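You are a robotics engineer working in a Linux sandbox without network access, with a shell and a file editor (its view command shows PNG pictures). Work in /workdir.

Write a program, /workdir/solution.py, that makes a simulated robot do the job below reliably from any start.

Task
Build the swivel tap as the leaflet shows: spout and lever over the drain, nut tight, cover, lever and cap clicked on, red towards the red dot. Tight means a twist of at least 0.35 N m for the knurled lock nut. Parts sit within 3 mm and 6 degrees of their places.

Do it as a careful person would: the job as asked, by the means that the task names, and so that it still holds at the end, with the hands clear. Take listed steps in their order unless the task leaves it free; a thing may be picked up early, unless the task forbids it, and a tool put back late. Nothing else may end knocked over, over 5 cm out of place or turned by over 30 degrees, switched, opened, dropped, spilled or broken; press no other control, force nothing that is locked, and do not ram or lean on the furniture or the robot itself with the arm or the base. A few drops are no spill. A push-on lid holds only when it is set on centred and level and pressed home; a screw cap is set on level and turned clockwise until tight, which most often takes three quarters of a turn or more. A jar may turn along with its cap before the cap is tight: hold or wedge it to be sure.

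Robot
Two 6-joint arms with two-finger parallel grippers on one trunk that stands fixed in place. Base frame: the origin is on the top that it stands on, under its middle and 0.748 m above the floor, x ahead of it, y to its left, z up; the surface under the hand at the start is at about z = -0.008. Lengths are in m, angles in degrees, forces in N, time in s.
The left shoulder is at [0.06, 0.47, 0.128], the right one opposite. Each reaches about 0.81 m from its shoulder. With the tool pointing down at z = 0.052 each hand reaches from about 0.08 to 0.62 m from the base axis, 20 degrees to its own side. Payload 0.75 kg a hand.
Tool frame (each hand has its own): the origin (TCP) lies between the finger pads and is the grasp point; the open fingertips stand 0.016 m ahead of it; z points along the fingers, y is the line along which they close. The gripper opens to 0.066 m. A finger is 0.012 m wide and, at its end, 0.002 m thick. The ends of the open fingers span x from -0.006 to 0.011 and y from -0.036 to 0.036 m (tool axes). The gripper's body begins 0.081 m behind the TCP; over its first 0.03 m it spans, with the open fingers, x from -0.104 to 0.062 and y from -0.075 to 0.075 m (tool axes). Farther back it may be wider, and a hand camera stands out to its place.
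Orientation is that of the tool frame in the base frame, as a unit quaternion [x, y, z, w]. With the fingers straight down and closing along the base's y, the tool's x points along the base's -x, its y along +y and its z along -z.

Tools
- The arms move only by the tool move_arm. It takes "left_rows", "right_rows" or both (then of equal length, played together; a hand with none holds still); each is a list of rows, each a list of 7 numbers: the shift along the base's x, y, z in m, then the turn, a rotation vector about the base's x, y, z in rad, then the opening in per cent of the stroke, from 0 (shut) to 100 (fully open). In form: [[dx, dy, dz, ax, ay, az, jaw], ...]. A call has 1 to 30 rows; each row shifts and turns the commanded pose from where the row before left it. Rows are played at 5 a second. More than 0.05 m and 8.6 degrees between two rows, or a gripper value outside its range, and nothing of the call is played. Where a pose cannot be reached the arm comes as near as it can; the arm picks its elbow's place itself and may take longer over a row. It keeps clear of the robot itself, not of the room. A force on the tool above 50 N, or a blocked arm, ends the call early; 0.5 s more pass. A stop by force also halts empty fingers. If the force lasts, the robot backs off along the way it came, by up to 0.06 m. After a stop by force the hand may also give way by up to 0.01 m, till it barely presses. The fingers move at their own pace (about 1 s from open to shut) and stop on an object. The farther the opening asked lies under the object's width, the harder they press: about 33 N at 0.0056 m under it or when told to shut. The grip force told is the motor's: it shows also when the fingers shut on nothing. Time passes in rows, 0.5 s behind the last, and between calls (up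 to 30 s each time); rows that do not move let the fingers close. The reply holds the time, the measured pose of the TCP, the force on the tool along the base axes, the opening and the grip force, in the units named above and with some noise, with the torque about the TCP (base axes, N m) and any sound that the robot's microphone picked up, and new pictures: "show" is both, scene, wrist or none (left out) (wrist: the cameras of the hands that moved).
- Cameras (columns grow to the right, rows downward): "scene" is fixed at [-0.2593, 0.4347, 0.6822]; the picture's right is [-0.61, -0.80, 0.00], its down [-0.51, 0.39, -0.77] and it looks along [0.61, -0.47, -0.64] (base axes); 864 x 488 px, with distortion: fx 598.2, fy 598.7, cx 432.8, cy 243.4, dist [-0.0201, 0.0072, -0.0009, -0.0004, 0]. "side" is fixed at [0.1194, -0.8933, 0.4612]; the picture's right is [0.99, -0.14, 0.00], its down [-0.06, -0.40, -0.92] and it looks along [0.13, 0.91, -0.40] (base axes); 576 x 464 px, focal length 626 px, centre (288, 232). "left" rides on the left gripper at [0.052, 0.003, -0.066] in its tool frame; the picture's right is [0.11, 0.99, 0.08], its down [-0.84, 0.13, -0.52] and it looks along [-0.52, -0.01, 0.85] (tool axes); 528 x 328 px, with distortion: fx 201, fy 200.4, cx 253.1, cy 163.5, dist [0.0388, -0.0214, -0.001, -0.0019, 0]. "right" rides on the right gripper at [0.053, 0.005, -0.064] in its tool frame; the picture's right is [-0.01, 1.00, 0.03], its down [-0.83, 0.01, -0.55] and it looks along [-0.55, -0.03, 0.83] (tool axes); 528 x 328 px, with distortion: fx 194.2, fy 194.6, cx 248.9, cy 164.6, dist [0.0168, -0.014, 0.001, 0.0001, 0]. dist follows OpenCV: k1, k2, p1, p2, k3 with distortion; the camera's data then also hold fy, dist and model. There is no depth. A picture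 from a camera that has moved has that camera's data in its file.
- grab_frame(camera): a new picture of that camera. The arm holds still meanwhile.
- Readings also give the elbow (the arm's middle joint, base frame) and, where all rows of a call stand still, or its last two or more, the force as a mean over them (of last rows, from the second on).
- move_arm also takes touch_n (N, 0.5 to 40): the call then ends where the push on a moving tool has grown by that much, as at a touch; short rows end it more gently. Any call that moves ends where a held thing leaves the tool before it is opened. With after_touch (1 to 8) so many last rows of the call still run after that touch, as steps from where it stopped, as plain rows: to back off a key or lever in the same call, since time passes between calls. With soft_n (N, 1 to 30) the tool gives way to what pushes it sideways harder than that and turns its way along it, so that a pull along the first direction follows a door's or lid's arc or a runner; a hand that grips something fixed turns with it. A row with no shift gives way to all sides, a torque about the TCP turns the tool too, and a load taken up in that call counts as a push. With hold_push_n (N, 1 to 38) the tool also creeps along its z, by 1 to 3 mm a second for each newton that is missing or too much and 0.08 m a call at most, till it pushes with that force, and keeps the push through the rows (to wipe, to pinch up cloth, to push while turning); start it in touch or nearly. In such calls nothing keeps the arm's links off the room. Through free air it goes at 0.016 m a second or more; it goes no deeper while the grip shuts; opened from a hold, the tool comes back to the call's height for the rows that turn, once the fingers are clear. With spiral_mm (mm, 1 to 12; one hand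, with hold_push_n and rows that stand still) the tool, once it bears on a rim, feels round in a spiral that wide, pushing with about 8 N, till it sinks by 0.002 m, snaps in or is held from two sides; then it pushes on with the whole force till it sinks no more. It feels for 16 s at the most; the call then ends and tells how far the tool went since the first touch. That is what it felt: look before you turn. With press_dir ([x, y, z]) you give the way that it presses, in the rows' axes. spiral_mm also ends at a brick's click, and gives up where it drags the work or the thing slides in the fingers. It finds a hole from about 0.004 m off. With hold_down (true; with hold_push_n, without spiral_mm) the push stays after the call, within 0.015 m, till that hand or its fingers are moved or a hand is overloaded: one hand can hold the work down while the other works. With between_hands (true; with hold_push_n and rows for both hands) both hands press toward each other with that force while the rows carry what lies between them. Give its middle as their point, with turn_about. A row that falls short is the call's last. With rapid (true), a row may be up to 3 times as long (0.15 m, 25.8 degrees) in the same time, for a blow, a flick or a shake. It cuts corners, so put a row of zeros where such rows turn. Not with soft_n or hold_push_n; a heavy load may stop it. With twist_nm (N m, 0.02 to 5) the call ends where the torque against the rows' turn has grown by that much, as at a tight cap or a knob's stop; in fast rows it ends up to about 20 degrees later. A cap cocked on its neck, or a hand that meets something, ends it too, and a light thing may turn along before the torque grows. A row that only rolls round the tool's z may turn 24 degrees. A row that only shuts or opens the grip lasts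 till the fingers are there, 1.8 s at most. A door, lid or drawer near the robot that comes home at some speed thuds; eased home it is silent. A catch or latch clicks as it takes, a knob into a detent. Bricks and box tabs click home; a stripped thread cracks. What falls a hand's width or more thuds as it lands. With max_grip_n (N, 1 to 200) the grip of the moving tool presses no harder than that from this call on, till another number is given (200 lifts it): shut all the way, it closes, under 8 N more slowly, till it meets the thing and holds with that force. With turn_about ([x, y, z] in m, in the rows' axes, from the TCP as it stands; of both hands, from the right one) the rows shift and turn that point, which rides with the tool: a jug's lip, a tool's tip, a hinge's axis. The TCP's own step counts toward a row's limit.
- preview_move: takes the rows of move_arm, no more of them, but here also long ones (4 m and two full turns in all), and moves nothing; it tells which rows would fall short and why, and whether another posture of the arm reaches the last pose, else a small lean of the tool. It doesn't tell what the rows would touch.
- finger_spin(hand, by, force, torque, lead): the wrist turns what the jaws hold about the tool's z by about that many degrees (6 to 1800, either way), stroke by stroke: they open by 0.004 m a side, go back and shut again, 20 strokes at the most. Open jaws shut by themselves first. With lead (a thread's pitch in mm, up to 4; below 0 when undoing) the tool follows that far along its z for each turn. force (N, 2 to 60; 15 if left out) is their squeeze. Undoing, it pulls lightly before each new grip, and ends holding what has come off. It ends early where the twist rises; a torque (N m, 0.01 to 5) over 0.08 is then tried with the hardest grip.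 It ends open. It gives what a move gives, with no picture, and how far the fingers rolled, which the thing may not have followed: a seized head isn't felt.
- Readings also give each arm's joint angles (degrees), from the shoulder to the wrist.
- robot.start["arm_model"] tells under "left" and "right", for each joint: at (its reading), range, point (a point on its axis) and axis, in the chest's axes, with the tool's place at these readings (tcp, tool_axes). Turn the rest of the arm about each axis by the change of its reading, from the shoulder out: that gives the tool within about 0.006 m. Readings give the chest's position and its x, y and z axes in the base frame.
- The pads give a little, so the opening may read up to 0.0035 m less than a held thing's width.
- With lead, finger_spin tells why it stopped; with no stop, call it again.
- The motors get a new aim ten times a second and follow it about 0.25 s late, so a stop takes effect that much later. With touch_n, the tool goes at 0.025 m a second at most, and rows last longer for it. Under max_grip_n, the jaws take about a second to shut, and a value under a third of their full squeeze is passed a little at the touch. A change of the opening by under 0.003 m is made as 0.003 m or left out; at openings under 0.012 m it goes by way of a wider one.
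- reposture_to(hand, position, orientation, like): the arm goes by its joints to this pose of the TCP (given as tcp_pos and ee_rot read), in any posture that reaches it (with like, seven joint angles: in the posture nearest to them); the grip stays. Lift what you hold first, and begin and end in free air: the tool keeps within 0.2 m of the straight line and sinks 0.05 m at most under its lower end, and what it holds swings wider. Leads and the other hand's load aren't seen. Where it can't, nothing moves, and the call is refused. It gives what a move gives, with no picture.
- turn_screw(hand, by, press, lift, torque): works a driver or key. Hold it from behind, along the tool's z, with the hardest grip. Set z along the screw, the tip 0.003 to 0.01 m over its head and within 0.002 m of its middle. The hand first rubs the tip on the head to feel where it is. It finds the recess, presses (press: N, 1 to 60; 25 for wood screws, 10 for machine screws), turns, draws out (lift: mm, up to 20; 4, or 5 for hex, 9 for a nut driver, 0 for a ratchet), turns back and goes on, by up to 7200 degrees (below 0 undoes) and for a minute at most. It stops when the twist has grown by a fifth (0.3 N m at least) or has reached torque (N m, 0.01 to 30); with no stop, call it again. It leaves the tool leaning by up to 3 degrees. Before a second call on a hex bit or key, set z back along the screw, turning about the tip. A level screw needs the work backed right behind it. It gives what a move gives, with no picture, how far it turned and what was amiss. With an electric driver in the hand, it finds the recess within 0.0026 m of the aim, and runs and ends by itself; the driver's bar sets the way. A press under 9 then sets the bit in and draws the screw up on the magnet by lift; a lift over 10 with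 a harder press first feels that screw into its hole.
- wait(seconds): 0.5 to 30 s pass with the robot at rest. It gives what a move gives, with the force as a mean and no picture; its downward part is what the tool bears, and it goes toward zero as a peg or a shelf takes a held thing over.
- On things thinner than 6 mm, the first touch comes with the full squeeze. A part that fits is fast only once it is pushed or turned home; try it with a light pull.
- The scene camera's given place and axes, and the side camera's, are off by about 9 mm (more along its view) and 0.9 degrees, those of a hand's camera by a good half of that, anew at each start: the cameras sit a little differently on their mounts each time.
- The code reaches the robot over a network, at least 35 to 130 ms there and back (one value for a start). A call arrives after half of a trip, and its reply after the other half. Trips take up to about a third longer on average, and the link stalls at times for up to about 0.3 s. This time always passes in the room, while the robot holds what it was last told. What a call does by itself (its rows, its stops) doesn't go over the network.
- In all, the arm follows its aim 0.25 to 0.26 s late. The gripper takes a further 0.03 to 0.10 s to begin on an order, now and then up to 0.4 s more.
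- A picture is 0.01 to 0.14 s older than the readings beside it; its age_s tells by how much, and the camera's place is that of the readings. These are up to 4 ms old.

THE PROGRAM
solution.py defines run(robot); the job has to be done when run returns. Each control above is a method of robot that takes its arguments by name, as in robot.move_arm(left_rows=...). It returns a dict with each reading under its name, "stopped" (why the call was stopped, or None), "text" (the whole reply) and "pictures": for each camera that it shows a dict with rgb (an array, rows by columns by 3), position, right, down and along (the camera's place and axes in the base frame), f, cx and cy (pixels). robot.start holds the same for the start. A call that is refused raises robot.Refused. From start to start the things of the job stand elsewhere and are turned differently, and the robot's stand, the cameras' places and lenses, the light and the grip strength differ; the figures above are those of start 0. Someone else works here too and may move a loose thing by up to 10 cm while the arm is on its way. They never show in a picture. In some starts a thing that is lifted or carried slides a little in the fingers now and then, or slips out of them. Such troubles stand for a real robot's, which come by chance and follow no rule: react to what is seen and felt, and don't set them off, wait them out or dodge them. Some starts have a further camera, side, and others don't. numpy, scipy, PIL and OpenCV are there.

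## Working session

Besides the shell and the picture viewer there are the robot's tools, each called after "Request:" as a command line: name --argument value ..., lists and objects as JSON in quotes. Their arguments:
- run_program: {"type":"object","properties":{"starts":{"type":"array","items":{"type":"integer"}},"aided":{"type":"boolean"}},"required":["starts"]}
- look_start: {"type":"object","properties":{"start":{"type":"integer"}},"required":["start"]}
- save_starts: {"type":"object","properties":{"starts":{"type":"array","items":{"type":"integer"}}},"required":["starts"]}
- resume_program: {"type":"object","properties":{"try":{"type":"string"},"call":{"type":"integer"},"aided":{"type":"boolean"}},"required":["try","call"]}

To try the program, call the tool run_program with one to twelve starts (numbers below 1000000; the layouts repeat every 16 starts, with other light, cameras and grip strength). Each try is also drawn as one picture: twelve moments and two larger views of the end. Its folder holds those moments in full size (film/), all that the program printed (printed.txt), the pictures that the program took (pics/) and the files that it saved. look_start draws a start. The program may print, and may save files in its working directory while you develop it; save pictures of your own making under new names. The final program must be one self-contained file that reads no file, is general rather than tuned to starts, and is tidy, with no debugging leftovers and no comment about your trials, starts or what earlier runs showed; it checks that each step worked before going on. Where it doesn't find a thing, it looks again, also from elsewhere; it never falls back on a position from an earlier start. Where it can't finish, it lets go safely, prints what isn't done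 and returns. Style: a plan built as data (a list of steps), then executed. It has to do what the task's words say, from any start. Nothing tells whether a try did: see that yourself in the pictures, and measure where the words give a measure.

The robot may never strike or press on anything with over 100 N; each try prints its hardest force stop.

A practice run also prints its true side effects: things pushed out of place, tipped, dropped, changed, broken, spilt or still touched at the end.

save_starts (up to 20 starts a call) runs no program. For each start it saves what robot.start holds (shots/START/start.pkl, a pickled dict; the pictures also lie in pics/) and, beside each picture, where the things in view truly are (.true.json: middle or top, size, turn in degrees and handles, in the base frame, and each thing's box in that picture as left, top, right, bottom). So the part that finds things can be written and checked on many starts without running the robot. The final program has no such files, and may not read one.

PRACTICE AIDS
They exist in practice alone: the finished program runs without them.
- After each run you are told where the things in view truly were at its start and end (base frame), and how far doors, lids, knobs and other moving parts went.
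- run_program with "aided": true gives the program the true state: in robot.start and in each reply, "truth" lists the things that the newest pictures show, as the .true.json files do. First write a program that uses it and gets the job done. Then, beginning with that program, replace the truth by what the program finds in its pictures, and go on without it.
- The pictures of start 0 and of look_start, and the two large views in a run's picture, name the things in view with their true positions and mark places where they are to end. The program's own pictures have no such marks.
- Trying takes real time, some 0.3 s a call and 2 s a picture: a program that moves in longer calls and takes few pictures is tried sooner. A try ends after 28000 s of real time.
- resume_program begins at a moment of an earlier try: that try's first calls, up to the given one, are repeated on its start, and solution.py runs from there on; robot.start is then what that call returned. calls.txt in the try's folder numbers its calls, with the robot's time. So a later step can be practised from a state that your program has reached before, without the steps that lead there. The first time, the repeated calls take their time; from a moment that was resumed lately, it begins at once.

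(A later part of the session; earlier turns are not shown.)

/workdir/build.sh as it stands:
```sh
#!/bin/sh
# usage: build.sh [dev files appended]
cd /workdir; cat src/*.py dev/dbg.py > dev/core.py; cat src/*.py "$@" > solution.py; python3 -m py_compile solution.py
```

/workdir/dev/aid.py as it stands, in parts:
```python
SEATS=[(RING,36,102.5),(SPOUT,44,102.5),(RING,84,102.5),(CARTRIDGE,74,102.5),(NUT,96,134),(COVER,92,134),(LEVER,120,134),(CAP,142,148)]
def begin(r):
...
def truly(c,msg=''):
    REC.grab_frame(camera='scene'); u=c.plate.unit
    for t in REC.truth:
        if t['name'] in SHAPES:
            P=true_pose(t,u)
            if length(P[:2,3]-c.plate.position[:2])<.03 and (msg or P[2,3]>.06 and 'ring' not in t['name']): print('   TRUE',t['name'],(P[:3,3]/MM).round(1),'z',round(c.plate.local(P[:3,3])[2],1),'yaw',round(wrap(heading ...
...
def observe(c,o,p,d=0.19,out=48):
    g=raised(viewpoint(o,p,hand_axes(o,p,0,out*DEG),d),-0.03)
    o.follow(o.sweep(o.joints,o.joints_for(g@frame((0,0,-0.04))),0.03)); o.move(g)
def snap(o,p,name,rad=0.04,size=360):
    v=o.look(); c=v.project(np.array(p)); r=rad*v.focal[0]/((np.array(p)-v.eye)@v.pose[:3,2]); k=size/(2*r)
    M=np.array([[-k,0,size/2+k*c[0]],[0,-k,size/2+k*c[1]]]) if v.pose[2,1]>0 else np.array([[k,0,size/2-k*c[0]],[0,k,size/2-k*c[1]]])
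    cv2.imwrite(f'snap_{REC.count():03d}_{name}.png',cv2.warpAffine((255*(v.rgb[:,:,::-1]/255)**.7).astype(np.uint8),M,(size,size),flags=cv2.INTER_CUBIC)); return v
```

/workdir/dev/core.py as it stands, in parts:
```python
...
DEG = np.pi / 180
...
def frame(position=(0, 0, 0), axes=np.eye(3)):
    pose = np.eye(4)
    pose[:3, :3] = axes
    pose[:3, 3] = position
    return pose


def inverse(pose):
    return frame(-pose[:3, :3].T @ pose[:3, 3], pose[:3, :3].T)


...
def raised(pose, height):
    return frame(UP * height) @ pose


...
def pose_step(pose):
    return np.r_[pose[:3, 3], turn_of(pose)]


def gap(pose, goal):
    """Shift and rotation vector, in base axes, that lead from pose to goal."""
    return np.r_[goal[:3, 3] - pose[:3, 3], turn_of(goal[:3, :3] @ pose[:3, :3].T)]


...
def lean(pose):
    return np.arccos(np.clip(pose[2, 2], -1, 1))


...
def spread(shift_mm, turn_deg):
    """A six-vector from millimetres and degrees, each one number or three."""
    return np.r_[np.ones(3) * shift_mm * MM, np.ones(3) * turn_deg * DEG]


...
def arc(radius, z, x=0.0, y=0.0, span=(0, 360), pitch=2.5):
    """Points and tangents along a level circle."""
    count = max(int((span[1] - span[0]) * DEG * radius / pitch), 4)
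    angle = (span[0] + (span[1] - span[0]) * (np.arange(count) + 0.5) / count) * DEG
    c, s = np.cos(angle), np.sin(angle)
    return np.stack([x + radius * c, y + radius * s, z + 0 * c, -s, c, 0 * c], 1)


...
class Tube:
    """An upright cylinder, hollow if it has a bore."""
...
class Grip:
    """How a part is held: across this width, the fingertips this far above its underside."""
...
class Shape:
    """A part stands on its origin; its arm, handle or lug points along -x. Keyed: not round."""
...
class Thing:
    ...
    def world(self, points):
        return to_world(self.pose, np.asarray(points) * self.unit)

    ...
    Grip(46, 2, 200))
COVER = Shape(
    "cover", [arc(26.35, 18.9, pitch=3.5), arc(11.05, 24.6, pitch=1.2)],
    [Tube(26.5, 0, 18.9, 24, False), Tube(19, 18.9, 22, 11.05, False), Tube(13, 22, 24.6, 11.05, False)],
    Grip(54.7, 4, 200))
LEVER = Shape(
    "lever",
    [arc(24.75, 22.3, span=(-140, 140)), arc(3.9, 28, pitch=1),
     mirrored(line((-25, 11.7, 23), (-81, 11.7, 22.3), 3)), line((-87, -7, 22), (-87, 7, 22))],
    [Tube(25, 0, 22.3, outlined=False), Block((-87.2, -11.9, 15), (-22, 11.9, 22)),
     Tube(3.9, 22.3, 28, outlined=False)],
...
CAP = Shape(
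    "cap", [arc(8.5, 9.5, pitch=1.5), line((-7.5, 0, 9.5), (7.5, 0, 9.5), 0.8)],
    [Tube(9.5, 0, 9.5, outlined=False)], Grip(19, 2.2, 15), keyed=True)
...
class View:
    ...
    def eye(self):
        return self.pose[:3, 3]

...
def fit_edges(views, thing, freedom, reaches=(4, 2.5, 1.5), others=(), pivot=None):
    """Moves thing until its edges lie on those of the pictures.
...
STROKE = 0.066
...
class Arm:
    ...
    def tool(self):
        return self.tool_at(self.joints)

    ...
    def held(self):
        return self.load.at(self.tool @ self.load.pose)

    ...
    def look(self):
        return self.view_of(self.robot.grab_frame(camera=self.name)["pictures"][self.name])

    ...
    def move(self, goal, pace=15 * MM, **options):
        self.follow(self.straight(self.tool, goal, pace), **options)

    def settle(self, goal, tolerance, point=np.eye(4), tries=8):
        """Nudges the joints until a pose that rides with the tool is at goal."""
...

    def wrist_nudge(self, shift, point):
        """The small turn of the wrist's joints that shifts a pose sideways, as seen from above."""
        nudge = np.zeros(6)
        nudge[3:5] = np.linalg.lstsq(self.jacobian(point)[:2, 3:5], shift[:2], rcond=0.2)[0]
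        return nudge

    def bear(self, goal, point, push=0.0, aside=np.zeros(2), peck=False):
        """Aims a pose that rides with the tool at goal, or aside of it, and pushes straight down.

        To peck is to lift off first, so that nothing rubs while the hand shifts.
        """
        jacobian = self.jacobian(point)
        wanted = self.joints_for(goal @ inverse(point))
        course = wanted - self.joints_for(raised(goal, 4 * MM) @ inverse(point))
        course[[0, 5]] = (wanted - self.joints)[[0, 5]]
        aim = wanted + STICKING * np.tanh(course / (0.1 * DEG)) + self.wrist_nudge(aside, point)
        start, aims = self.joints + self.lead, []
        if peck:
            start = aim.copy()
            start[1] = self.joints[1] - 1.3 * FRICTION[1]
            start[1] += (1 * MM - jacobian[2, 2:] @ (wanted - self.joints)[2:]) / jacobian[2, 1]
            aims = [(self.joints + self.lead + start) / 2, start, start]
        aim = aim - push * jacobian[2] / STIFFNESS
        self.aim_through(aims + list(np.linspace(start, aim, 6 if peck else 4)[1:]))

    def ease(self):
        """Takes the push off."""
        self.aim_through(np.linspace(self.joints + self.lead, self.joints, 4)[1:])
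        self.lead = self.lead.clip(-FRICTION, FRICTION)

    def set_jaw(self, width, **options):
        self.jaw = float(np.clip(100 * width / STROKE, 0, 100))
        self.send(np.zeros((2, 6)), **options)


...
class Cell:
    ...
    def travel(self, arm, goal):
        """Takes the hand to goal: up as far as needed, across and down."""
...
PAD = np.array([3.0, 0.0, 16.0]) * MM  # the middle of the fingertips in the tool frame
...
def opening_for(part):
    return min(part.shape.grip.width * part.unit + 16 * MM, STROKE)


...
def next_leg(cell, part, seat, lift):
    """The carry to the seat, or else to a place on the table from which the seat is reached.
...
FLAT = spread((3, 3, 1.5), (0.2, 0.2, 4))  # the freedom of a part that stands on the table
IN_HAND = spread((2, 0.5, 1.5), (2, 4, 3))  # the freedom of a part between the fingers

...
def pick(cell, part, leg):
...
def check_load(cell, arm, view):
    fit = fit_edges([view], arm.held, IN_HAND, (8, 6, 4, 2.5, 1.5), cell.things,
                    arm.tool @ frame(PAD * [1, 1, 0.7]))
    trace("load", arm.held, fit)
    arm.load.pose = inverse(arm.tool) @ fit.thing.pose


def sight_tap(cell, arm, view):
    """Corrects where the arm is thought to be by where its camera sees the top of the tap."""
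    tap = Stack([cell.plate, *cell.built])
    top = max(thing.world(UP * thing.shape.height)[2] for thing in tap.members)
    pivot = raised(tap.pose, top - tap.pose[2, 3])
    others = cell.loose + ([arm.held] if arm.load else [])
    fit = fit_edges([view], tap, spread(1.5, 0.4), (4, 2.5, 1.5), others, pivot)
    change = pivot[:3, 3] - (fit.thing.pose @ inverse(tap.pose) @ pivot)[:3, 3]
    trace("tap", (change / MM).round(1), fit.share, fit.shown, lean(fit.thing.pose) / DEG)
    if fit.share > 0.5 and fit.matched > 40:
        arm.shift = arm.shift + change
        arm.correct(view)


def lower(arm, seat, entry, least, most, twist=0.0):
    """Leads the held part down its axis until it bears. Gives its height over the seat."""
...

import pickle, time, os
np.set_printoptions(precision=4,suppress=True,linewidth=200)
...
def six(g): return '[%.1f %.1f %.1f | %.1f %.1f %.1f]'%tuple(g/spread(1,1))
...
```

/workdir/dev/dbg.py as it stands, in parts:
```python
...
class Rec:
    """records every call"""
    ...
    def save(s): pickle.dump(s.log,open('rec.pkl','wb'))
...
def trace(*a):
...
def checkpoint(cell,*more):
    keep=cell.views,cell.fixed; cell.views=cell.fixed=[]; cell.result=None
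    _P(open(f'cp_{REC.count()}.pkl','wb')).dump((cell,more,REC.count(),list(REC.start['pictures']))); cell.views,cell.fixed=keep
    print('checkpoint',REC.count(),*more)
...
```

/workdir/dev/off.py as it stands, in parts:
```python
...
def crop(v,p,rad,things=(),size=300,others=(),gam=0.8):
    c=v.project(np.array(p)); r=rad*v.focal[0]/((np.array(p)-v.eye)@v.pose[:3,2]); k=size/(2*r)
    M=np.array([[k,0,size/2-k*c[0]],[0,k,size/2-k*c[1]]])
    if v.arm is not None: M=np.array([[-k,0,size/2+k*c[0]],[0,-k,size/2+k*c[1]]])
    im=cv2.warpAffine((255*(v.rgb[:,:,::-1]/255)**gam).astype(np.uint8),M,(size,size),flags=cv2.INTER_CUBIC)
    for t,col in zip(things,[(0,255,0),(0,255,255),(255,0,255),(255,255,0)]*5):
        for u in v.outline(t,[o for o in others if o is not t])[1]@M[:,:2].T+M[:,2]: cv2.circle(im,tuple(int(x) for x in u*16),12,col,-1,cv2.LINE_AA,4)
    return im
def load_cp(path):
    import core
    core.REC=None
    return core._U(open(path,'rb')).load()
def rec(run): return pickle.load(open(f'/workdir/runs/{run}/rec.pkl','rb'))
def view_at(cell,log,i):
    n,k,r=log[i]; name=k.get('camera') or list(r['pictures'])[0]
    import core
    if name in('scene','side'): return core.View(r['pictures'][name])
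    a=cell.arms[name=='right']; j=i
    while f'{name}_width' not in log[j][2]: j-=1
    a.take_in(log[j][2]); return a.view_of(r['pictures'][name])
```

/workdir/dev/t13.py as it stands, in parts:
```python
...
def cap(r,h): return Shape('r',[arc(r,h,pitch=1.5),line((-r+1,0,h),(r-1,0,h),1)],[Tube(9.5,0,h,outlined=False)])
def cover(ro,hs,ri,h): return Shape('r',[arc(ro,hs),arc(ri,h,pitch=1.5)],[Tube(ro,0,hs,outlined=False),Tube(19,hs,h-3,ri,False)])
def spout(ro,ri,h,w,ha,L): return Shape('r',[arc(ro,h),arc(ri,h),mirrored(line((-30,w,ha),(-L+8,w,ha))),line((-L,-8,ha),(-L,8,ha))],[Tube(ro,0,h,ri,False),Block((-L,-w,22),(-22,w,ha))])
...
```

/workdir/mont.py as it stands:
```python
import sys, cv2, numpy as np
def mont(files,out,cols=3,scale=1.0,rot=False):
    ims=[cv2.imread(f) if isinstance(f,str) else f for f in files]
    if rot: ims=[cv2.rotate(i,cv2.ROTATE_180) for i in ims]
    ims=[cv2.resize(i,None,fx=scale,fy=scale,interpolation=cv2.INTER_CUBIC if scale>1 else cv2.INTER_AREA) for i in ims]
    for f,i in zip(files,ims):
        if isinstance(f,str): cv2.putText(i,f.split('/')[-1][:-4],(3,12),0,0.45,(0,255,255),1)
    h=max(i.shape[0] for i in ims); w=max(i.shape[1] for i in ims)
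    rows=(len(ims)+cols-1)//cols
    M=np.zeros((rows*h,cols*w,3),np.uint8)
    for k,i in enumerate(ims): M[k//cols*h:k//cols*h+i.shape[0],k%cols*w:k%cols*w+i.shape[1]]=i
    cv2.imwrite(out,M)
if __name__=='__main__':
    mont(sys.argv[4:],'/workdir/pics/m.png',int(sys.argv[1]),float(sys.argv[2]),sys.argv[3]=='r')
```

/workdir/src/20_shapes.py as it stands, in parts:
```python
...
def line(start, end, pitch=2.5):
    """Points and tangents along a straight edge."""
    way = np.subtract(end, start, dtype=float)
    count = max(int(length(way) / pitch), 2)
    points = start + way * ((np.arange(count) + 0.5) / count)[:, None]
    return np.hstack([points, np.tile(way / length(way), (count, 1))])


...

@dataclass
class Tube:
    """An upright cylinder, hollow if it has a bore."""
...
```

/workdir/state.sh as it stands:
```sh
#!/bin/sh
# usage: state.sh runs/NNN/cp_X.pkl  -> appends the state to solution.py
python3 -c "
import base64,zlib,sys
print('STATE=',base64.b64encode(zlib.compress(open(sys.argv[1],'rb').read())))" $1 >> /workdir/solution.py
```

View /workdir/pics/m.png

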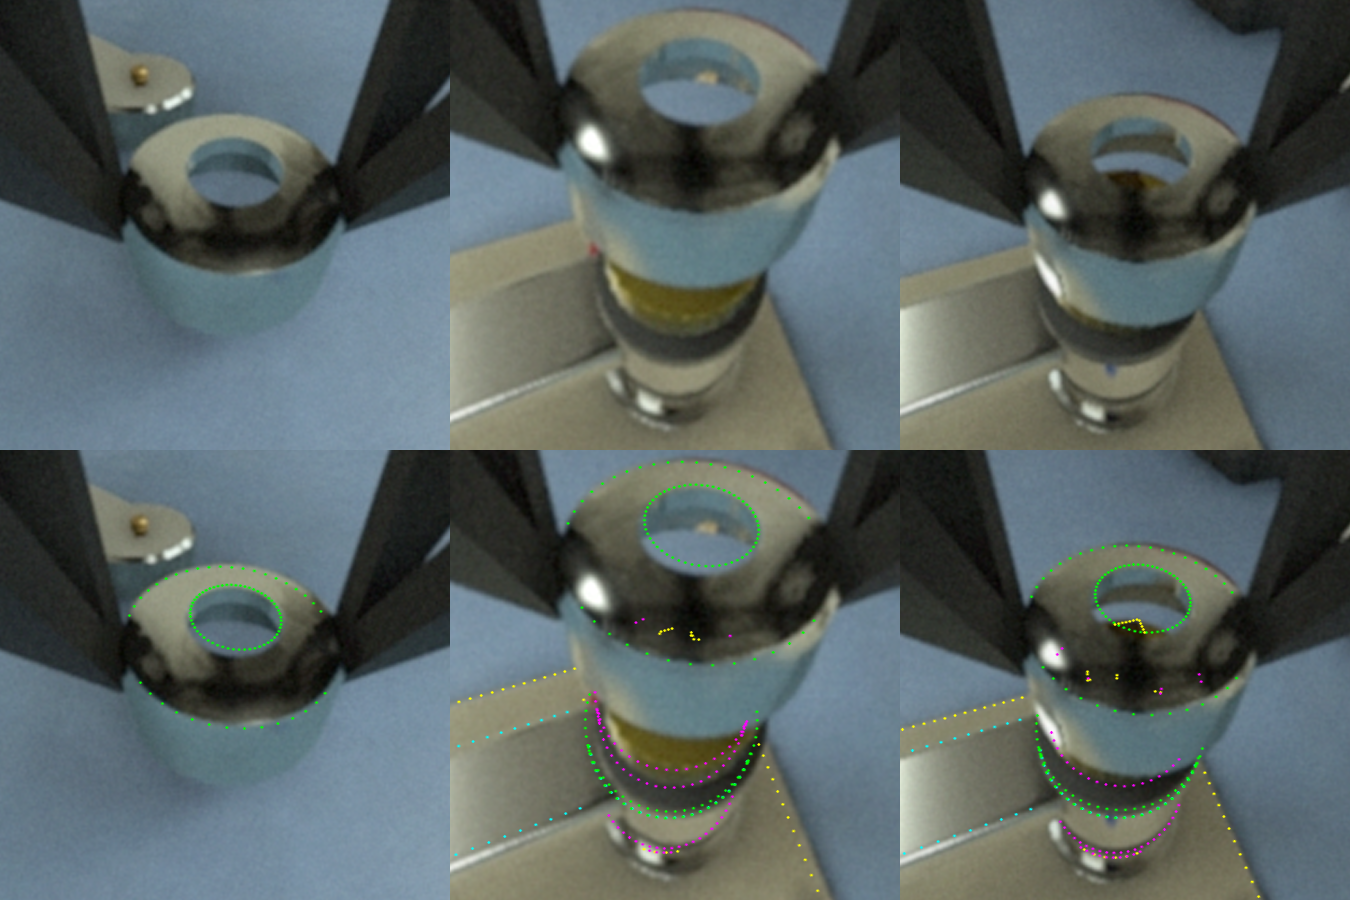

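```bash
cd /workdir && cat dev/ef.py; ls runs/*/close.pkl; python3 - <<'E'
import json
for t in json.load(open('/workdir/shots/10/pics/000_scene.true.json')): print(t)
E
```

```text
from off import *
from scipy.optimize import least_squares
class View:
    def __init__(s,p):
        s.p=p; s.K,s.D=KD(p); s.R,s.t=pose(p); s.R=Rot.from_matrix(s.R).as_matrix()
        s.img=p['rgb'].astype(np.float32); s.h,s.w=s.img.shape[:2]; s.mask=np.ones((s.h,s.w),bool)
    def proj(s,Pc):
        z=np.maximum(Pc[...,2],1e-4); x=Pc[...,0]/z; y=Pc[...,1]/z; r=np.minimum(x*x+y*y,3.2); k1,k2,p1,p2,k3=s.D
        g=1+r*(k1+r*(k2+r*k3))
        return np.stack([s.K[0,0]*(x*g+2*p1*x*y+p2*(r+2*x*x))+s.K[0,2],s.K[1,1]*(y*g+p1*(r+2*y*y)+2*p2*x*y)+s.K[1,2]],-1)
    def ok(s,uv):
        i=np.round(uv).astype(int); m=(i[...,0]>2)&(i[...,0]<s.w-3)&(i[...,1]>2)&(i[...,1]<s.h-3)
        return m&s.mask[np.clip(i[...,1],0,s.h-1),np.clip(i[...,0],0,s.w-1)]
    def edges(s,uv,n,rng):
        d=np.arange(-rng-1.5,rng+1.51,0.5); t=np.stack([-n[:,1],n[:,0]],1); pr=0
        for o in(-1,0,1):
            q=(uv[:,None]+n[:,None]*d[None,:,None]+o*t[:,None]).astype(np.float32)
            pr=pr+cv2.remap(s.img,q,None,cv2.INTER_CUBIC,borderMode=cv2.BORDER_REPLICATE)/3
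        g=np.linalg.norm(pr[:,4:]+pr[:,3:-1]-pr[:,1:-3]-pr[:,:-4],axis=2)/3; d=d[2:-2]
        pk=(g[:,1:-1]>=g[:,:-2])&(g[:,1:-1]>=g[:,2:])
        sc=pk*g[:,1:-1]*np.exp(-0.5*(d[1:-1]/(0.7*rng))**2)
        k=sc.argmax(1)+1; i=np.arange(len(k)); a,b,c=g[i,k-1],g[i,k],g[i,k+1]
        off=d[k]+0.25*(a-c)/np.minimum(a-2*b+c,-1e-6)
        return off,b*(sc.max(1)>0)
def circ(x,y,z,r,n=40,a0=0,a1=360):
    a=np.radians(a0+(a1-a0)*(np.arange(n)+0.5)/n); c,s=np.cos(a),np.sin(a)
    return np.stack([x+r*c,y+r*s,z+0*a,-s,c,0*a],1)
def seg(p,q,n=20):
    p,q=np.array(p,float),np.array(q,float); t=((np.arange(n)+0.5)/n)[:,None]; d=(q-p)/np.linalg.norm(q-p)
    return np.hstack([p+t*(q-p),np.tile(d,(n,1))])
def sil(eye,r,z0,z1,n=10,x=0,y=0):
    a=np.arctan2(eye[1]-y,eye[0]-x); b=np.arccos(min(1,r/np.hypot(eye[0]-x,eye[1]-y)))
    return np.vstack([seg((x+r*np.cos(a+k*b),y+r*np.sin(a+k*b),z0),(x+r*np.cos(a+k*b),y+r*np.sin(a+k*b),z1),n) for k in(-1,1)])
def hid(P,eye,r,z0,z1,x=0,y=0,ri=0):
    d=eye-P; o=P[:,:2]-[x,y]; a=(d[:,:2]**2).sum(1)+1e-12; b=(o*d[:,:2]).sum(1)
    def span(r):
        c=(o*o).sum(1)-r*r; q=np.sqrt(np.maximum(b*b-a*c,0)); return (-b-q)/a,(-b+q)/a
    ta,tb=span(r); u,v=(z0-P[:,2])/d[:,2],(z1-P[:,2])/d[:,2]
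    lo=np.maximum(np.maximum(ta,np.minimum(u,v)),0); hi=np.minimum(np.minimum(tb,np.maximum(u,v)),1)
    h=hi>lo+1e-9
    if ri: ia,ib=span(ri); h&=~((lo>=ia)&(hi<=ib))
    return h
def normals(v,R,t,S):
    Pc=(S[:,:3]-t)@R; uv=v.proj(Pc); d=v.proj(Pc+S[:,3:6]@R*1e-3*np.linalg.norm(t))-uv; d/=np.linalg.norm(d,axis=1,keepdims=True)+1e-12
    return uv,np.stack([d[:,1],-d[:,0]],1),Pc[:,2]>0.3*np.linalg.norm(Pc,axis=1)
def coarse(v,R,t,S,span=30):
    im=cv2.GaussianBlur(v.img,(0,0),1.2); gx=cv2.Sobel(im,-1,1,0)/8; gy=cv2.Sobel(im,-1,0,1)/8
    xx,yy,xy=(gx*gx).sum(2),(gy*gy).sum(2),(gx*gy).sum(2); m=xx+yy+30
    F=np.dstack([(xx-yy)/m,2*xy/m])*v.mask[...,None]; F=cv2.GaussianBlur(F.astype(np.float32),(0,0),1.0)
    best=None; sh=np.stack(np.meshgrid(*[np.radians(np.arange(-7,7.1,0.5))]*2),-1).reshape(-1,2)
    for rz in np.radians(np.arange(-6,6.1,1.5)):
      for sc in (0.96,1,1.04):
        R0=R@Rot.from_rotvec([0,0,rz]).as_matrix(); uv,n,f=normals(v,R0,t*sc,S); w=np.stack([n[:,0]**2-n[:,1]**2,2*n[:,0]*n[:,1]],1)*f[:,None]
        dR=Rot.from_rotvec(np.c_[sh,0*sh[:,0]]).as_matrix()
        q=v.proj(((S[:,:3]-t*sc)@R0)[None]@dR).astype(np.float32)
        e=(cv2.remap(F,q,None,cv2.INTER_LINEAR)*w).sum((1,2)); k=e.argmax()
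        if best is None or e[k]>best[0]: best=(e[k],R0@dR[k],t*sc)
    return best
runs/009_start11/close.pkl
runs/009_start14/close.pkl
time_s
things
```

```bash
cd /workdir && python3 - <<'E'
import json
for t in json.load(open('/workdir/shots/10/pics/000_scene.true.json'))['things']: print(t)
E
cat dev/t13.py | head -60
```

```text
{'name': 'slide ring', 'centre': [0.186, 0.22, -0.005], 'size': [0.05, 0.05, 0.007], 'yaw': 97.0, 'tilt': 0, 'foot_top_z': [-0.008, -0.001]}
{'name': 'chrome spout', 'centre': [0.416, 0.19, 0.01], 'size': [0.05, 0.151, 0.037], 'yaw': -88.0, 'tilt': 0, 'foot_top_z': [-0.008, 0.029], 'box': [285, 282, 369, 316]}
{'name': 'slide ring', 'centre': [0.348, 0.388, -0.005], 'size': [0.05, 0.05, 0.007], 'yaw': -43.0, 'tilt': 0, 'foot_top_z': [-0.008, -0.001], 'box': [323, 401, 354, 433]}
{'name': 'tap cartridge', 'centre': [0.106, -0.229, 0.02], 'size': [0.028, 0.031, 0.056], 'yaw': 123.0, 'tilt': 0, 'foot_top_z': [-0.008, 0.048], 'box': [509, 138, 523, 161]}
{'name': 'knurled lock nut', 'centre': [0.298, -0.164, -0.001], 'size': [0.044, 0.043, 0.014], 'yaw': 41.0, 'tilt': 0, 'foot_top_z': [-0.008, 0.006], 'box': [415, 157, 434, 177]}
{'name': 'dome cover', 'centre': [0.289, -0.239, 0.003], 'size': [0.051, 0.051, 0.023], 'yaw': 167.0, 'tilt': 0, 'foot_top_z': [-0.008, 0.015], 'box': [423, 129, 446, 152]}
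{'name': 'tap lever', 'centre': [0.388, -0.297, 0.005], 'size': [0.047, 0.105, 0.026], 'yaw': 77.0, 'tilt': 0, 'foot_top_z': [-0.008, 0.018], 'box': [374, 106, 418, 131]}
{'name': 'index cap', 'centre': [0.2, -0.189, -0.004], 'size': [0.018, 0.018, 0.009], 'yaw': -71.0, 'tilt': 0, 'foot_top_z': [-0.008, 0.001], 'box': [466, 160, 474, 169]}
{'name': 'leaflet', 'centre': [0.594, -0.092, 0.126], 'size': [0.426, 0.195, 0.269], 'yaw': -100.0, 'tilt': 0, 'foot_top_z': [-0.008, 0.261], 'box': [147, 3, 364, 272]}
from off import *
from core import *
def square(h,z): return np.vstack([line((-h,-h,z),(h,-h,z),1.5),line((-h,h,z),(h,h,z),1.5),line((-h,-h,z),(-h,h,z),1.5),line((h,-h,z),(h,h,z),1.5)])
def ring(ro,ri,h): return Shape('r',[arc(ro,h),arc(ri,h),arc(ro,0),arc(ri,0)],[Tube(ro,0,h,ri)])
def nut(ro,ri,h,rb): return Shape('r',[arc(ro,h),arc(ri,h,pitch=1.5),arc(rb,0)],[Tube(min(ro,rb),0,h,ri)])
def cap(r,h): return Shape('r',[arc(r,h,pitch=1.5),line((-r+1,0,h),(r-1,0,h),1)],[Tube(9.5,0,h,outlined=False)])
def cover(ro,hs,ri,h): return Shape('r',[arc(ro,hs),arc(ri,h,pitch=1.5)],[Tube(ro,0,hs,outlined=False),Tube(19,hs,h-3,ri,False)])
def spout(ro,ri,h,w,ha,L): return Shape('r',[arc(ro,h),arc(ri,h),mirrored(line((-30,w,ha),(-L+8,w,ha))),line((-L,-8,ha),(-L,8,ha))],[Tube(ro,0,h,ri,False),Block((-L,-w,22),(-22,w,ha))])
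def lever(ro,h,w,ha,L,rp,hp,ha2): return Shape('r',[arc(ro,h,span=(-140,140)),arc(rp,hp,pitch=1),mirrored(line((-25,w,ha),(-L+6,w,ha2))),line((-L,-7,ha2),(-L,7,ha2))],[Tube(ro,0,h,0,False),Block((-L,-w,15),(-22,w,min(ha,ha2)))])
def cart(r,hb,h,rn,hn,s,hs,lw,lx,lz): return Shape('r',[arc(r-1,0),arc(r,hb),arc(r,h),arc(rn,hn),square(s,hs),mirrored(line((-r-.5,lw,lz),(-lx,lw,lz),1)),line((-lx,-lw,lz),(-lx,lw,lz),1)],[Tube(r,3,h),Tube(rn,h,hn),Block((-s,-s,hn),(s,s,hs)),Block((-lx,-lw,lz-7),(-r,lw,lz))])
M={'slide ring':(ring,[27,21,8]),'knurled lock nut':(nut,[23,11,15,23]),'index cap':(cap,[8.5,9.5]),'dome cover':(cover,[27,17,11,24.7]),'chrome spout':(spout,[27,21,40,15,37,135]),'tap lever':(lever,[25,22,13,22,88,3,28,22]),'tap cartridge':(cart,[15.2,9,34,10.5,46,4.2,60,3,18.6,28])}
D={r:closeups(r) for r in ('009_start14','009_start11')}
TRUE={'009_start14':1.021,'009_start11':0.999}
for name in sys.argv[1:]:
    name=[n for n in M if name in n][0]; f,par=M[name]; par=np.array(par,float)+0.013
    obs=[]
    for r,(pp,unit,o) in D.items():
        if (r,name)==('009_start11','dome cover'): continue
        L=[(P,v) for n,P,v in o if n==name]
        if len(L)<2: continue
        th=Thing(f(*par),L[0][0],unit)
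        # coarse shared offset
        best=None
        F=[edge_field(v.rgb,1.5) for P,v in L]
        G=lattice(*[np.arange(-12,12.1,1)*MM]*2,np.arange(-6,6.1,2)*MM); S=0
        for (P,v),fl in zip(L,F):
            pts,px,nr=v.outline(th); S=S+(v.sample(v.project(pts+G[:,None]),fl)*doubled(nr)).sum(2).mean(1)
        th=th.at(frame(G[S.argmax()])@th.pose); print(r,'off',G[S.argmax()]*1000)
        th=fit_edges([v for P,v in L],th,spread(3,(.01,.01,3))).thing
        for P,v in L: obs.append([v,th.pose,unit,np.zeros(6)])
    n=len(par); free=spread(0.8,(.3,.3,.5))
    for it,reach in enumerate([4,4,3,3,2.5,2,2,1.5,1.5,1.5]):
        A=[];b=[]
        for k,(v,P,unit,st) in enumerate(obs):
            th=Thing(f(*par),P@step_pose(st),unit); pts,px,nr=v.outline(th); off,con=v.nearest_edges(px,nr,reach)
            J=np.zeros((len(px),n+6*len(obs)))
            for i in range(n):
                q=par.copy(); q[i]+=1e-6; p2=v.outline(Thing(f(*q),th.pose,unit))[1]
                if len(p2)==len(px): J[:,i]=((p2-px)*nr).sum(1)/1e-6
            for i in range(6):
                d=np.zeros(6); d[i]=1e-6; J[:,n+6*k+i]=((v.project(to_world(th.pose@step_pose(d)@inverse(th.pose),pts))-px)*nr).sum(1)/1e-6
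            w=(con>4)/np.sqrt((0.3*reach)**2+off**2); A.append(J*w[:,None]); b.append(off*w)
            Pr=np.zeros((6,J.shape[1])); Pr[:,n+6*k:n+6*k+6]=np.diag(1/free); A.append(Pr); b.append(-st/free)
            obs[k].append(((con>4)&(abs(off)<.7)).mean()); sh=obs[k].pop()
            if it==9: print(round(sh,2),end=' ')
        A.append(np.eye(n,J.shape[1])); b.append(np.zeros(n))
        A=np.vstack(A); x=np.linalg.lstsq(A,np.concatenate(b),rcond=None)[0]; par+=x[:n]
        for k in range(len(obs)): obs[k][3]=obs[k][3]+x[n+6*k:n+6*k+6]
    print('\n',name,dict(zip(f.__code__.co_varnames,par.round(2).tolist())),'+-',np.sqrt(np.diag(np.linalg.inv(A.T@A))[:n]).round(2))
    rad={'slide ring':.036,'knurled lock nut':.034,'index cap':.016,'chrome spout':.09,'tap lever':.066,'tap cartridge':.036,'dome cover':.038}[name]
    c={'chrome spout':[-54,0,25],'tap lever':[-31,0,20],'tap cartridge':[0,0,33]}.get(name,[0,0,8])
    mont([crop(v,to_world(P,np.array(c)*unit),rad,[Thing(f(*par),P@step_pose(st),unit)],size=300) for v,P,unit,st in obs],f'/workdir/pics/fit_{name.split()[-1]}.png',6)
```

```bash
cd /workdir && cat > dev/t22.py <<'E'
from off import *
from core import *
c,_,n0,_=load_cp('/workdir/runs/018_start10/cp_402.pkl'); L=rec('018_start10'); base=364
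for r0,r1,zb in ((27,27,0),(27.3,27.3,0),(26.6,26.6,0),(27,27,.5)):
  S=Shape("cover", [arc(26.35, 18.9, pitch=5), arc(11.05, 24.6, pitch=1.2),arc(r0,zb,pitch=2)],
    [Tube(r1, 0, 15, 24), Tube(26,15,18.9,24,False),Tube(19, 18.9, 22, 11.05, False), Tube(13, 22, 24.6, 11.05, False)],Grip(54.7, 4, 200))
  ims=[]
  for k in (381,384,402):
    v=view_at(c,L,k-base); a=v.arm; h=replace(a.held,shape=S)
    f=fit_edges([v],h,IN_HAND,(8,6,4,2.5,1.5,1.5),(),a.tool@frame(PAD*[1,1,.7]))
    print(r0,six(pose_step(inverse(h.pose)@f.thing.pose)),round(f.share,2),f.shown,round(lean(f.thing.pose)/DEG,1),six(np.sqrt(np.diag(f.covariance))))
    ims.append(crop(v,h.world([0,0,12]),0.04,[f.thing],450))
  if r0==27 and zb==0: mont(ims,'/workdir/pics/m.png',3)
print(a.tool)
E
cd dev; python3 t22.py
```

```text
27 [-2.0 -2.5 2.1 | -1.5 -2.4 0.6] 0.64 120 2.1 [0.1 0.1 0.1 | 0.5 0.2 2.8]
27 [-2.0 -2.6 2.4 | -1.7 -3.2 0.7] 0.79 120 1.6 [0.0 0.1 0.1 | 0.4 0.2 2.8]
27 [-3.0 -2.9 1.9 | -4.9 3.4 0.4] 0.6 119 8.2 [0.1 0.1 0.1 | 0.7 0.3 2.7]
27.3 [-1.5 -2.1 1.8 | -1.1 -3.1 0.5] 0.64 121 2.7 [0.1 0.1 0.1 | 0.4 0.2 2.8]
27.3 [-1.6 -2.3 2.0 | -1.4 -3.5 0.6] 0.81 121 1.2 [0.0 0.1 0.1 | 0.4 0.2 2.8]
27.3 [-3.1 -2.5 1.7 | -4.1 4.3 0.2] 0.61 118 8.5 [0.1 0.1 0.1 | 0.7 0.3 2.7]
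26.6 [-2.3 -3.0 2.5 | -2.1 -2.4 0.5] 0.7 121 1.5 [0.1 0.1 0.1 | 0.5 0.2 2.8]
26.6 [-2.5 -3.0 2.8 | -2.1 -2.6 0.8] 0.84 121 2.2 [0.0 0.1 0.1 | 0.5 0.2 2.8]
26.6 [-3.5 -3.4 2.3 | -5.6 3.8 0.7] 0.6 119 8.9 [0.1 0.1 0.1 | 0.8 0.3 2.7]
27 [-2.3 -2.5 2.2 | -1.3 -1.9 0.7] 0.65 119 2.0 [0.1 0.1 0.1 | 0.5 0.2 2.8]
27 [-2.2 -2.7 2.5 | -1.6 -3.0 0.8] 0.79 120 1.6 [0.0 0.1 0.1 | 0.4 0.2 2.8]
27 [-3.5 -3.0 2.1 | -4.7 4.1 0.5] 0.57 119 8.7 [0.1 0.1 0.1 | 0.8 0.3 2.7]
[[-0.401  -0.9142  0.0586  0.3302]
 [-0.9084  0.4051  0.103   0.0345]
 [-0.1179 -0.0119 -0.993   0.1371]
 [ 0.      0.      0.      1.    ]]
```

View /workdir/pics/m.png

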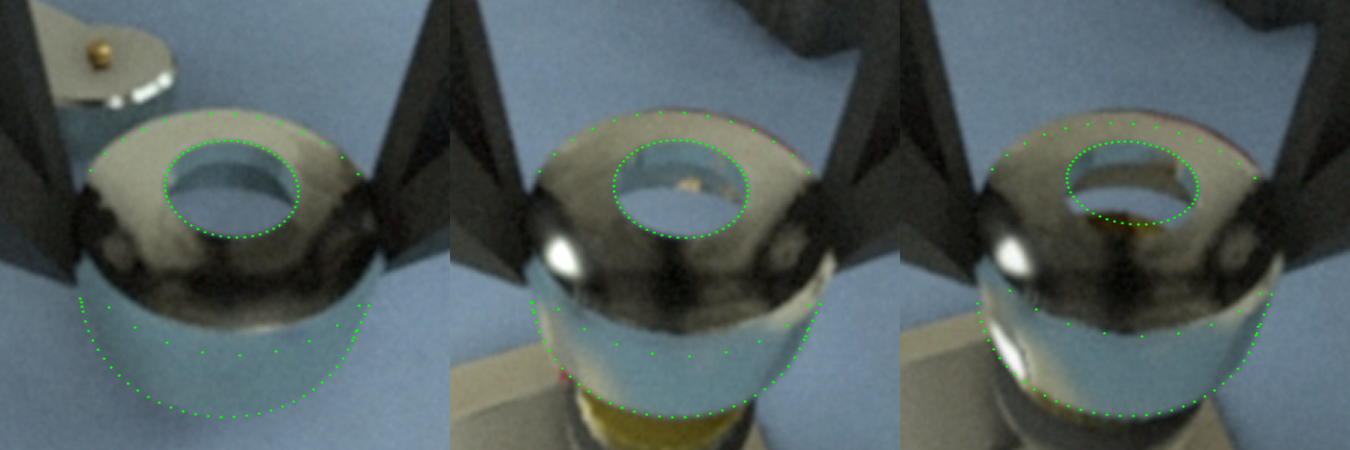

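```bash
cd /workdir && python3 - <<'E'
import re
p='src/20_shapes.py'; s=open(p).read()
s=s.replace('''@dataclass
class Block:''','''class Dome(Tube):
    """A tube whose outside is rounded off all the way from low to high."""

    def outline(self, eye):
        bend = self.high - self.low
        rim = arc(self.radius - bend, self.low, pitch=1.5)
        outward = rim[:, :2] / (self.radius - bend)
        out, over = outward @ eye[:2] - self.radius + bend, eye[2] - self.low
        slope = np.arctan2(over, out) - np.arccos((bend / np.hypot(over, out)).clip(0, 1))
        rim[:, :3] += bend * np.c_[outward * np.cos(slope)[:, None], np.sin(slope)]
        return [rim[slope > 0]]

    def hides(self, points, eye, margin):
        return super().hides(points, eye, margin - 0.3 * (self.high - self.low) * (margin < 0))


@dataclass
class Block:''')
open(p,'w').write(s)
p='dev/t13.py'; s=open(p).read()
s=s.replace("def spout(","def cover(ro,lo,hi,ri,h): return Shape('r',[arc(ro,0),arc(ri,h,pitch=1.5)],[Tube(ro,0,lo,24),Dome(ro,lo,hi,ri)])\ndef cap(r,lo,hi,h): return Shape('r',[arc(r,0,pitch=1.5),line((-7,0,h),(7,0,h),1)],[Tube(r,0,lo),Dome(r,lo,hi)])\ndef spout(")
s=s.replace("(cover,[27,17,11,24.7])","(cover,[27,14,21,11,24.7])").replace("(cap,[8.5,9.5])","(cap,[9.5,7,9.5,9.5])")
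open(p,'w').write(s)
E
./build.sh; cd dev; python3 t13.py cover cap; cd ..; python3 mont.py 1 1 n pics/fit_cover.png pics/fit_cap.png
```

```text
009_start14 off [-3.  1. -2.]
0.64 0.72 0.62 0.8 0.65 0.71 
 dome cover {'ro': 26.4, 'lo': 18.37, 'hi': 24.56, 'ri': 11.0, 'h': 25.18} +- [0.09 0.34 0.41 0.04 0.16]
009_start14 off [-2.  1.  0.]
009_start11 off [6. 1. 2.]
0.93 0.73 0.76 0.32 0.79 0.68 0.91 0.65 0.74 0.76 0.83 0.59 
 index cap {'r': 8.48, 'lo': 8.5, 'hi': 7.49, 'h': 8.61} +- [0.06 1.   1.   0.18]
```

View /workdir/pics/m.png

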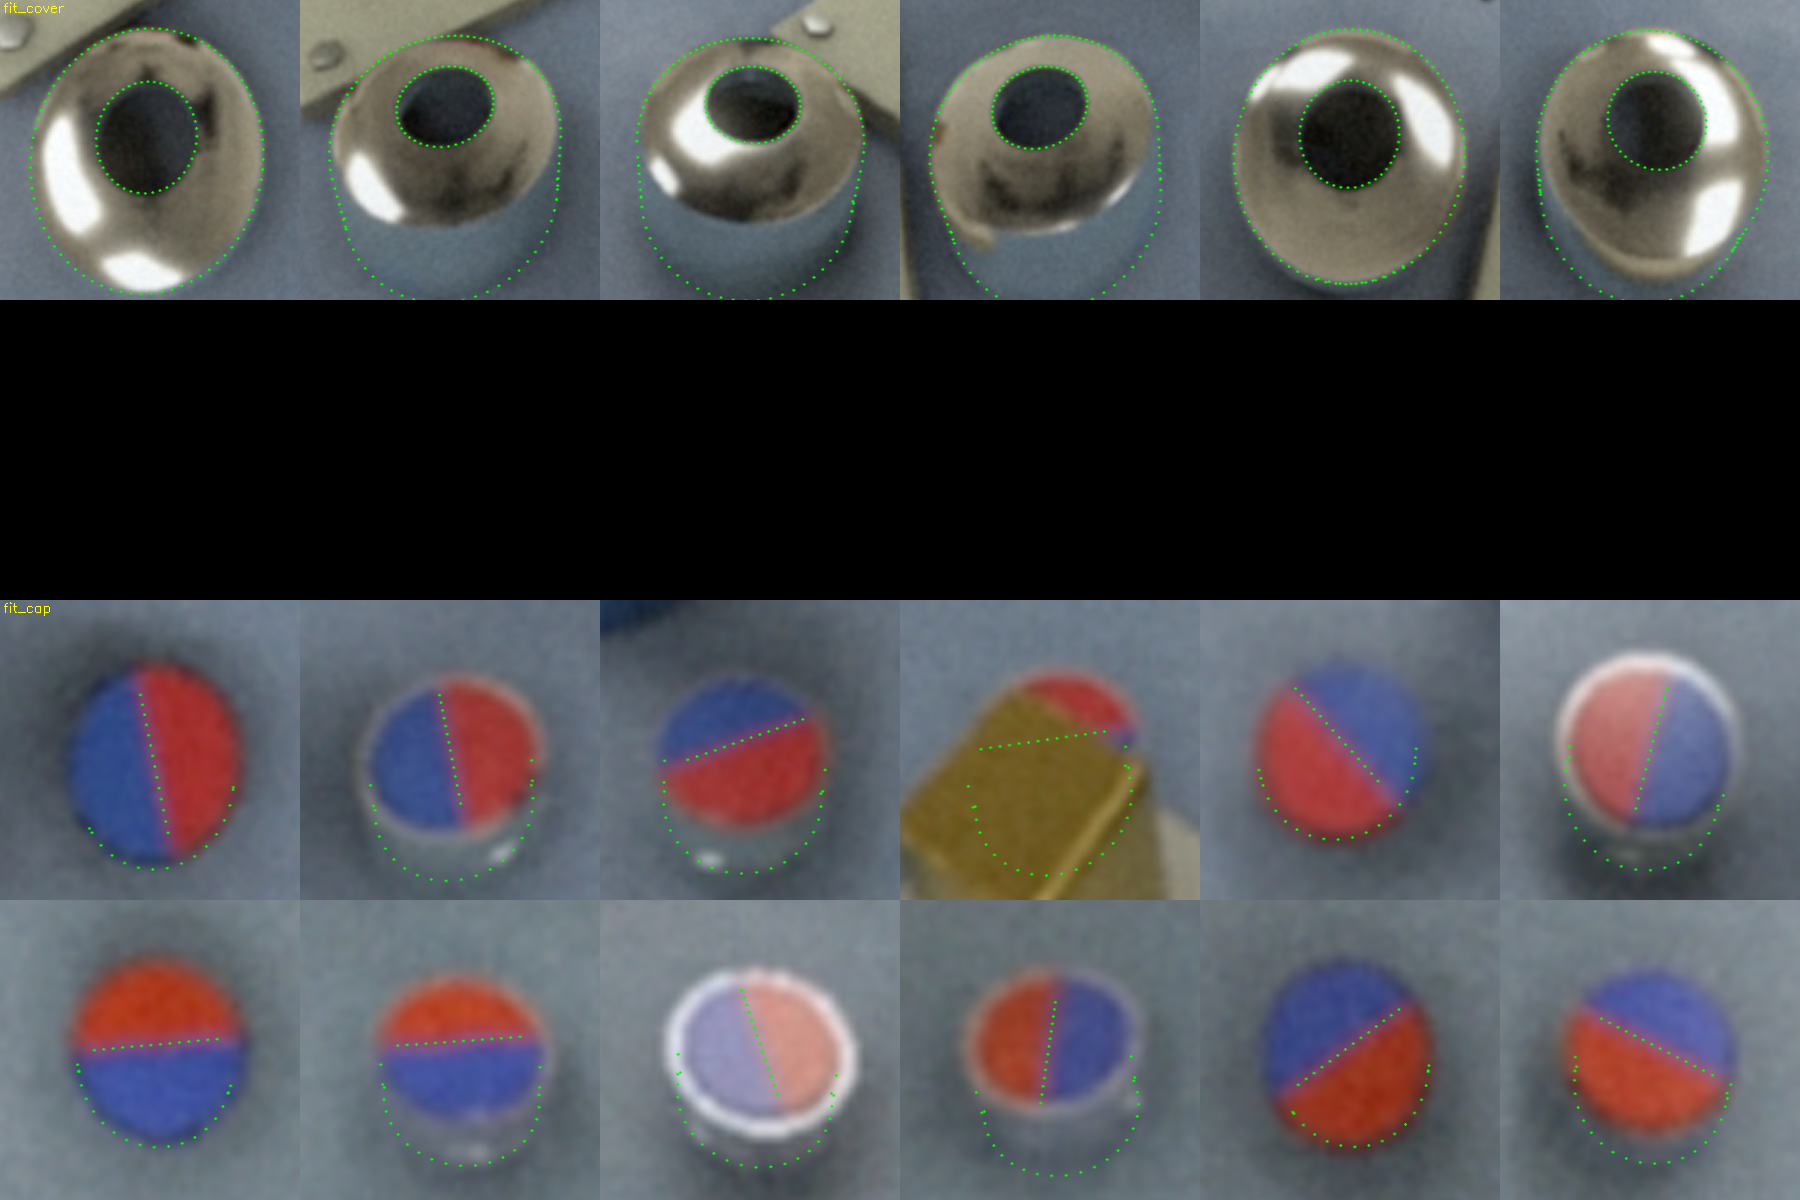

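```bash
cd /workdir && python3 - <<'E'
import re
p='src/20_shapes.py'; s=open(p).read()
a=s.index('COVER = Shape('); b=s.index('LEVER = Shape(')
s=s[:a]+'''COVER = Shape(
    "cover", [arc(26.5, 0), arc(11, 25, pitch=1.2)],
    [Tube(26.5, 0, 18.2, 24), Dome(26.5, 18.2, 24.4, 11)], Grip(54, 4, 200))
'''+s[b:]
open(p,'w').write(s)
p='src/40_arm.py'; s=open(p).read()
old=open('runs/011_start10/solution.py').read()
a=s.index('    def wrist_nudge'); b=s.index('    def ease')
s=s[:a]+old[old.index('    def bear'):old.index('    def ease')]+s[b:]
open(p,'w').write(s)
p='src/80_handling.py'; s=open(p).read()
s=s[:s.index('def sight_tap')]+old[old.index('def sight_tap'):old.index('import pickle, time')]
s=s.replace("IN_HAND = spread((2, 0.5, 1.5), (2, 4, 3))","IN_HAND = spread((2, 0.5, 1.5), (0.15, 0.1, 3))")
open(p,'w').write(s)
E
./build.sh; cat > dev/t22.py <<'E'
from off import *
from core import *
c,_,n0,_=load_cp('/workdir/runs/018_start10/cp_402.pkl'); L=rec('018_start10'); base=364
ims=[]
for k in (381,384,402):
    v=view_at(c,L,k-base); a=v.arm; h=a.held
    if k==381: h.pose=frame(h.position)
    f=fit_edges([v],h,spread(3,3),(8,6,4,2.5,1.5,1.5),(),a.tool@frame(PAD*[1,1,.7])); a.load.pose=inverse(a.tool)@f.thing.pose
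    print(six(pose_step(inverse(h.pose)@f.thing.pose)),round(f.share,2),f.shown,round(lean(f.thing.pose)/DEG,1),a.load.position*1000)
    ims.append(crop(v,h.world([0,0,12]),0.04,[f.thing],450))
mont(ims,'/workdir/pics/m.png',3)
E
cd dev; python3 t22.py
```

```text
[-2.4 3.2 1.7 | 0.2 -1.0 0.0] 0.88 128 1.0 [ 5.4372  0.4021 19.7637]
[-0.2 -0.2 0.3 | -1.3 0.6 0.0] 0.88 127 2.7 [ 5.3019  0.0759 19.5289]
[0.0 1.0 -0.2 | 5.4 1.1 -0.0] 0.73 128 7.4 [ 6.1203  0.6082 19.5904]
```

```bash
cd /workdir && cat > dev/e9.py <<'E'
ENTRY={COVER:111.5,LEVER:134,CAP:148}
def run(robot):
    r=Rec(robot)
    try:
        c,i0=begin(r); u=c.plate.unit
        for i,(sh,z,top) in list(enumerate(SEATS))[i0:i0+N]:
            checkpoint(c,i)
            part=[t for t in c.loose if t.shape is sh][0]
            for k in range(3):
                leg,direct=next_leg(c,part,raised(c.plate.pose,z*u),(top-z+14)*u); arm=leg.arm
                print('==',sh.name,arm.name,leg.cost,direct)
                try: pick(c,part,leg); break
                except KeyError: pass
            seat=leg.goal; o=c.arms[arm.name=='left']; p=c.plate.world([0,0,z+15])
            c.travel(arm,raised(seat,(top-z+14)*u)@inverse(arm.load.pose))
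            observe(c,o,p)
            v=arm.look(); sight_tap(c,arm,v); check_load(c,arm,v); e=(ENTRY[sh]-z)*u
            arm.settle(raised(seat,(top-z+5)*u),spread((.8,.8,3),1),arm.load.pose); trace('over',gap(arm.held.pose,seat),arm,arm.joints.round(2).tolist()); truly(c)
            checkpoint(c,i); snap(o,p,'over')
            lower(arm,seat,25,25,3*DEG*sh.keyed); snap(o,p,'down')
            v=arm.look(); sight_tap(c,arm,v); check_load(c,arm,v)
            arm.set_jaw(opening_for(part)); c.built.append(arm.held); arm.load=None
            arm.move(raised(arm.tool,(top-z+14)*u)); arm.set_jaw(STROKE); v=arm.look(); snap(o,p,'free')
            trace('after',c.built[-1],fit_edges([v],c.built[-1],spread(2,2),others=[c.plate])); truly(c)
        checkpoint(c,i+1)
    finally: r.save()
N=1
E
./build.sh dev/dbg.py dev/aid.py dev/e9.py; ./state.sh runs/018_start10/cp_369.pkl
```

```text
(no output)
```

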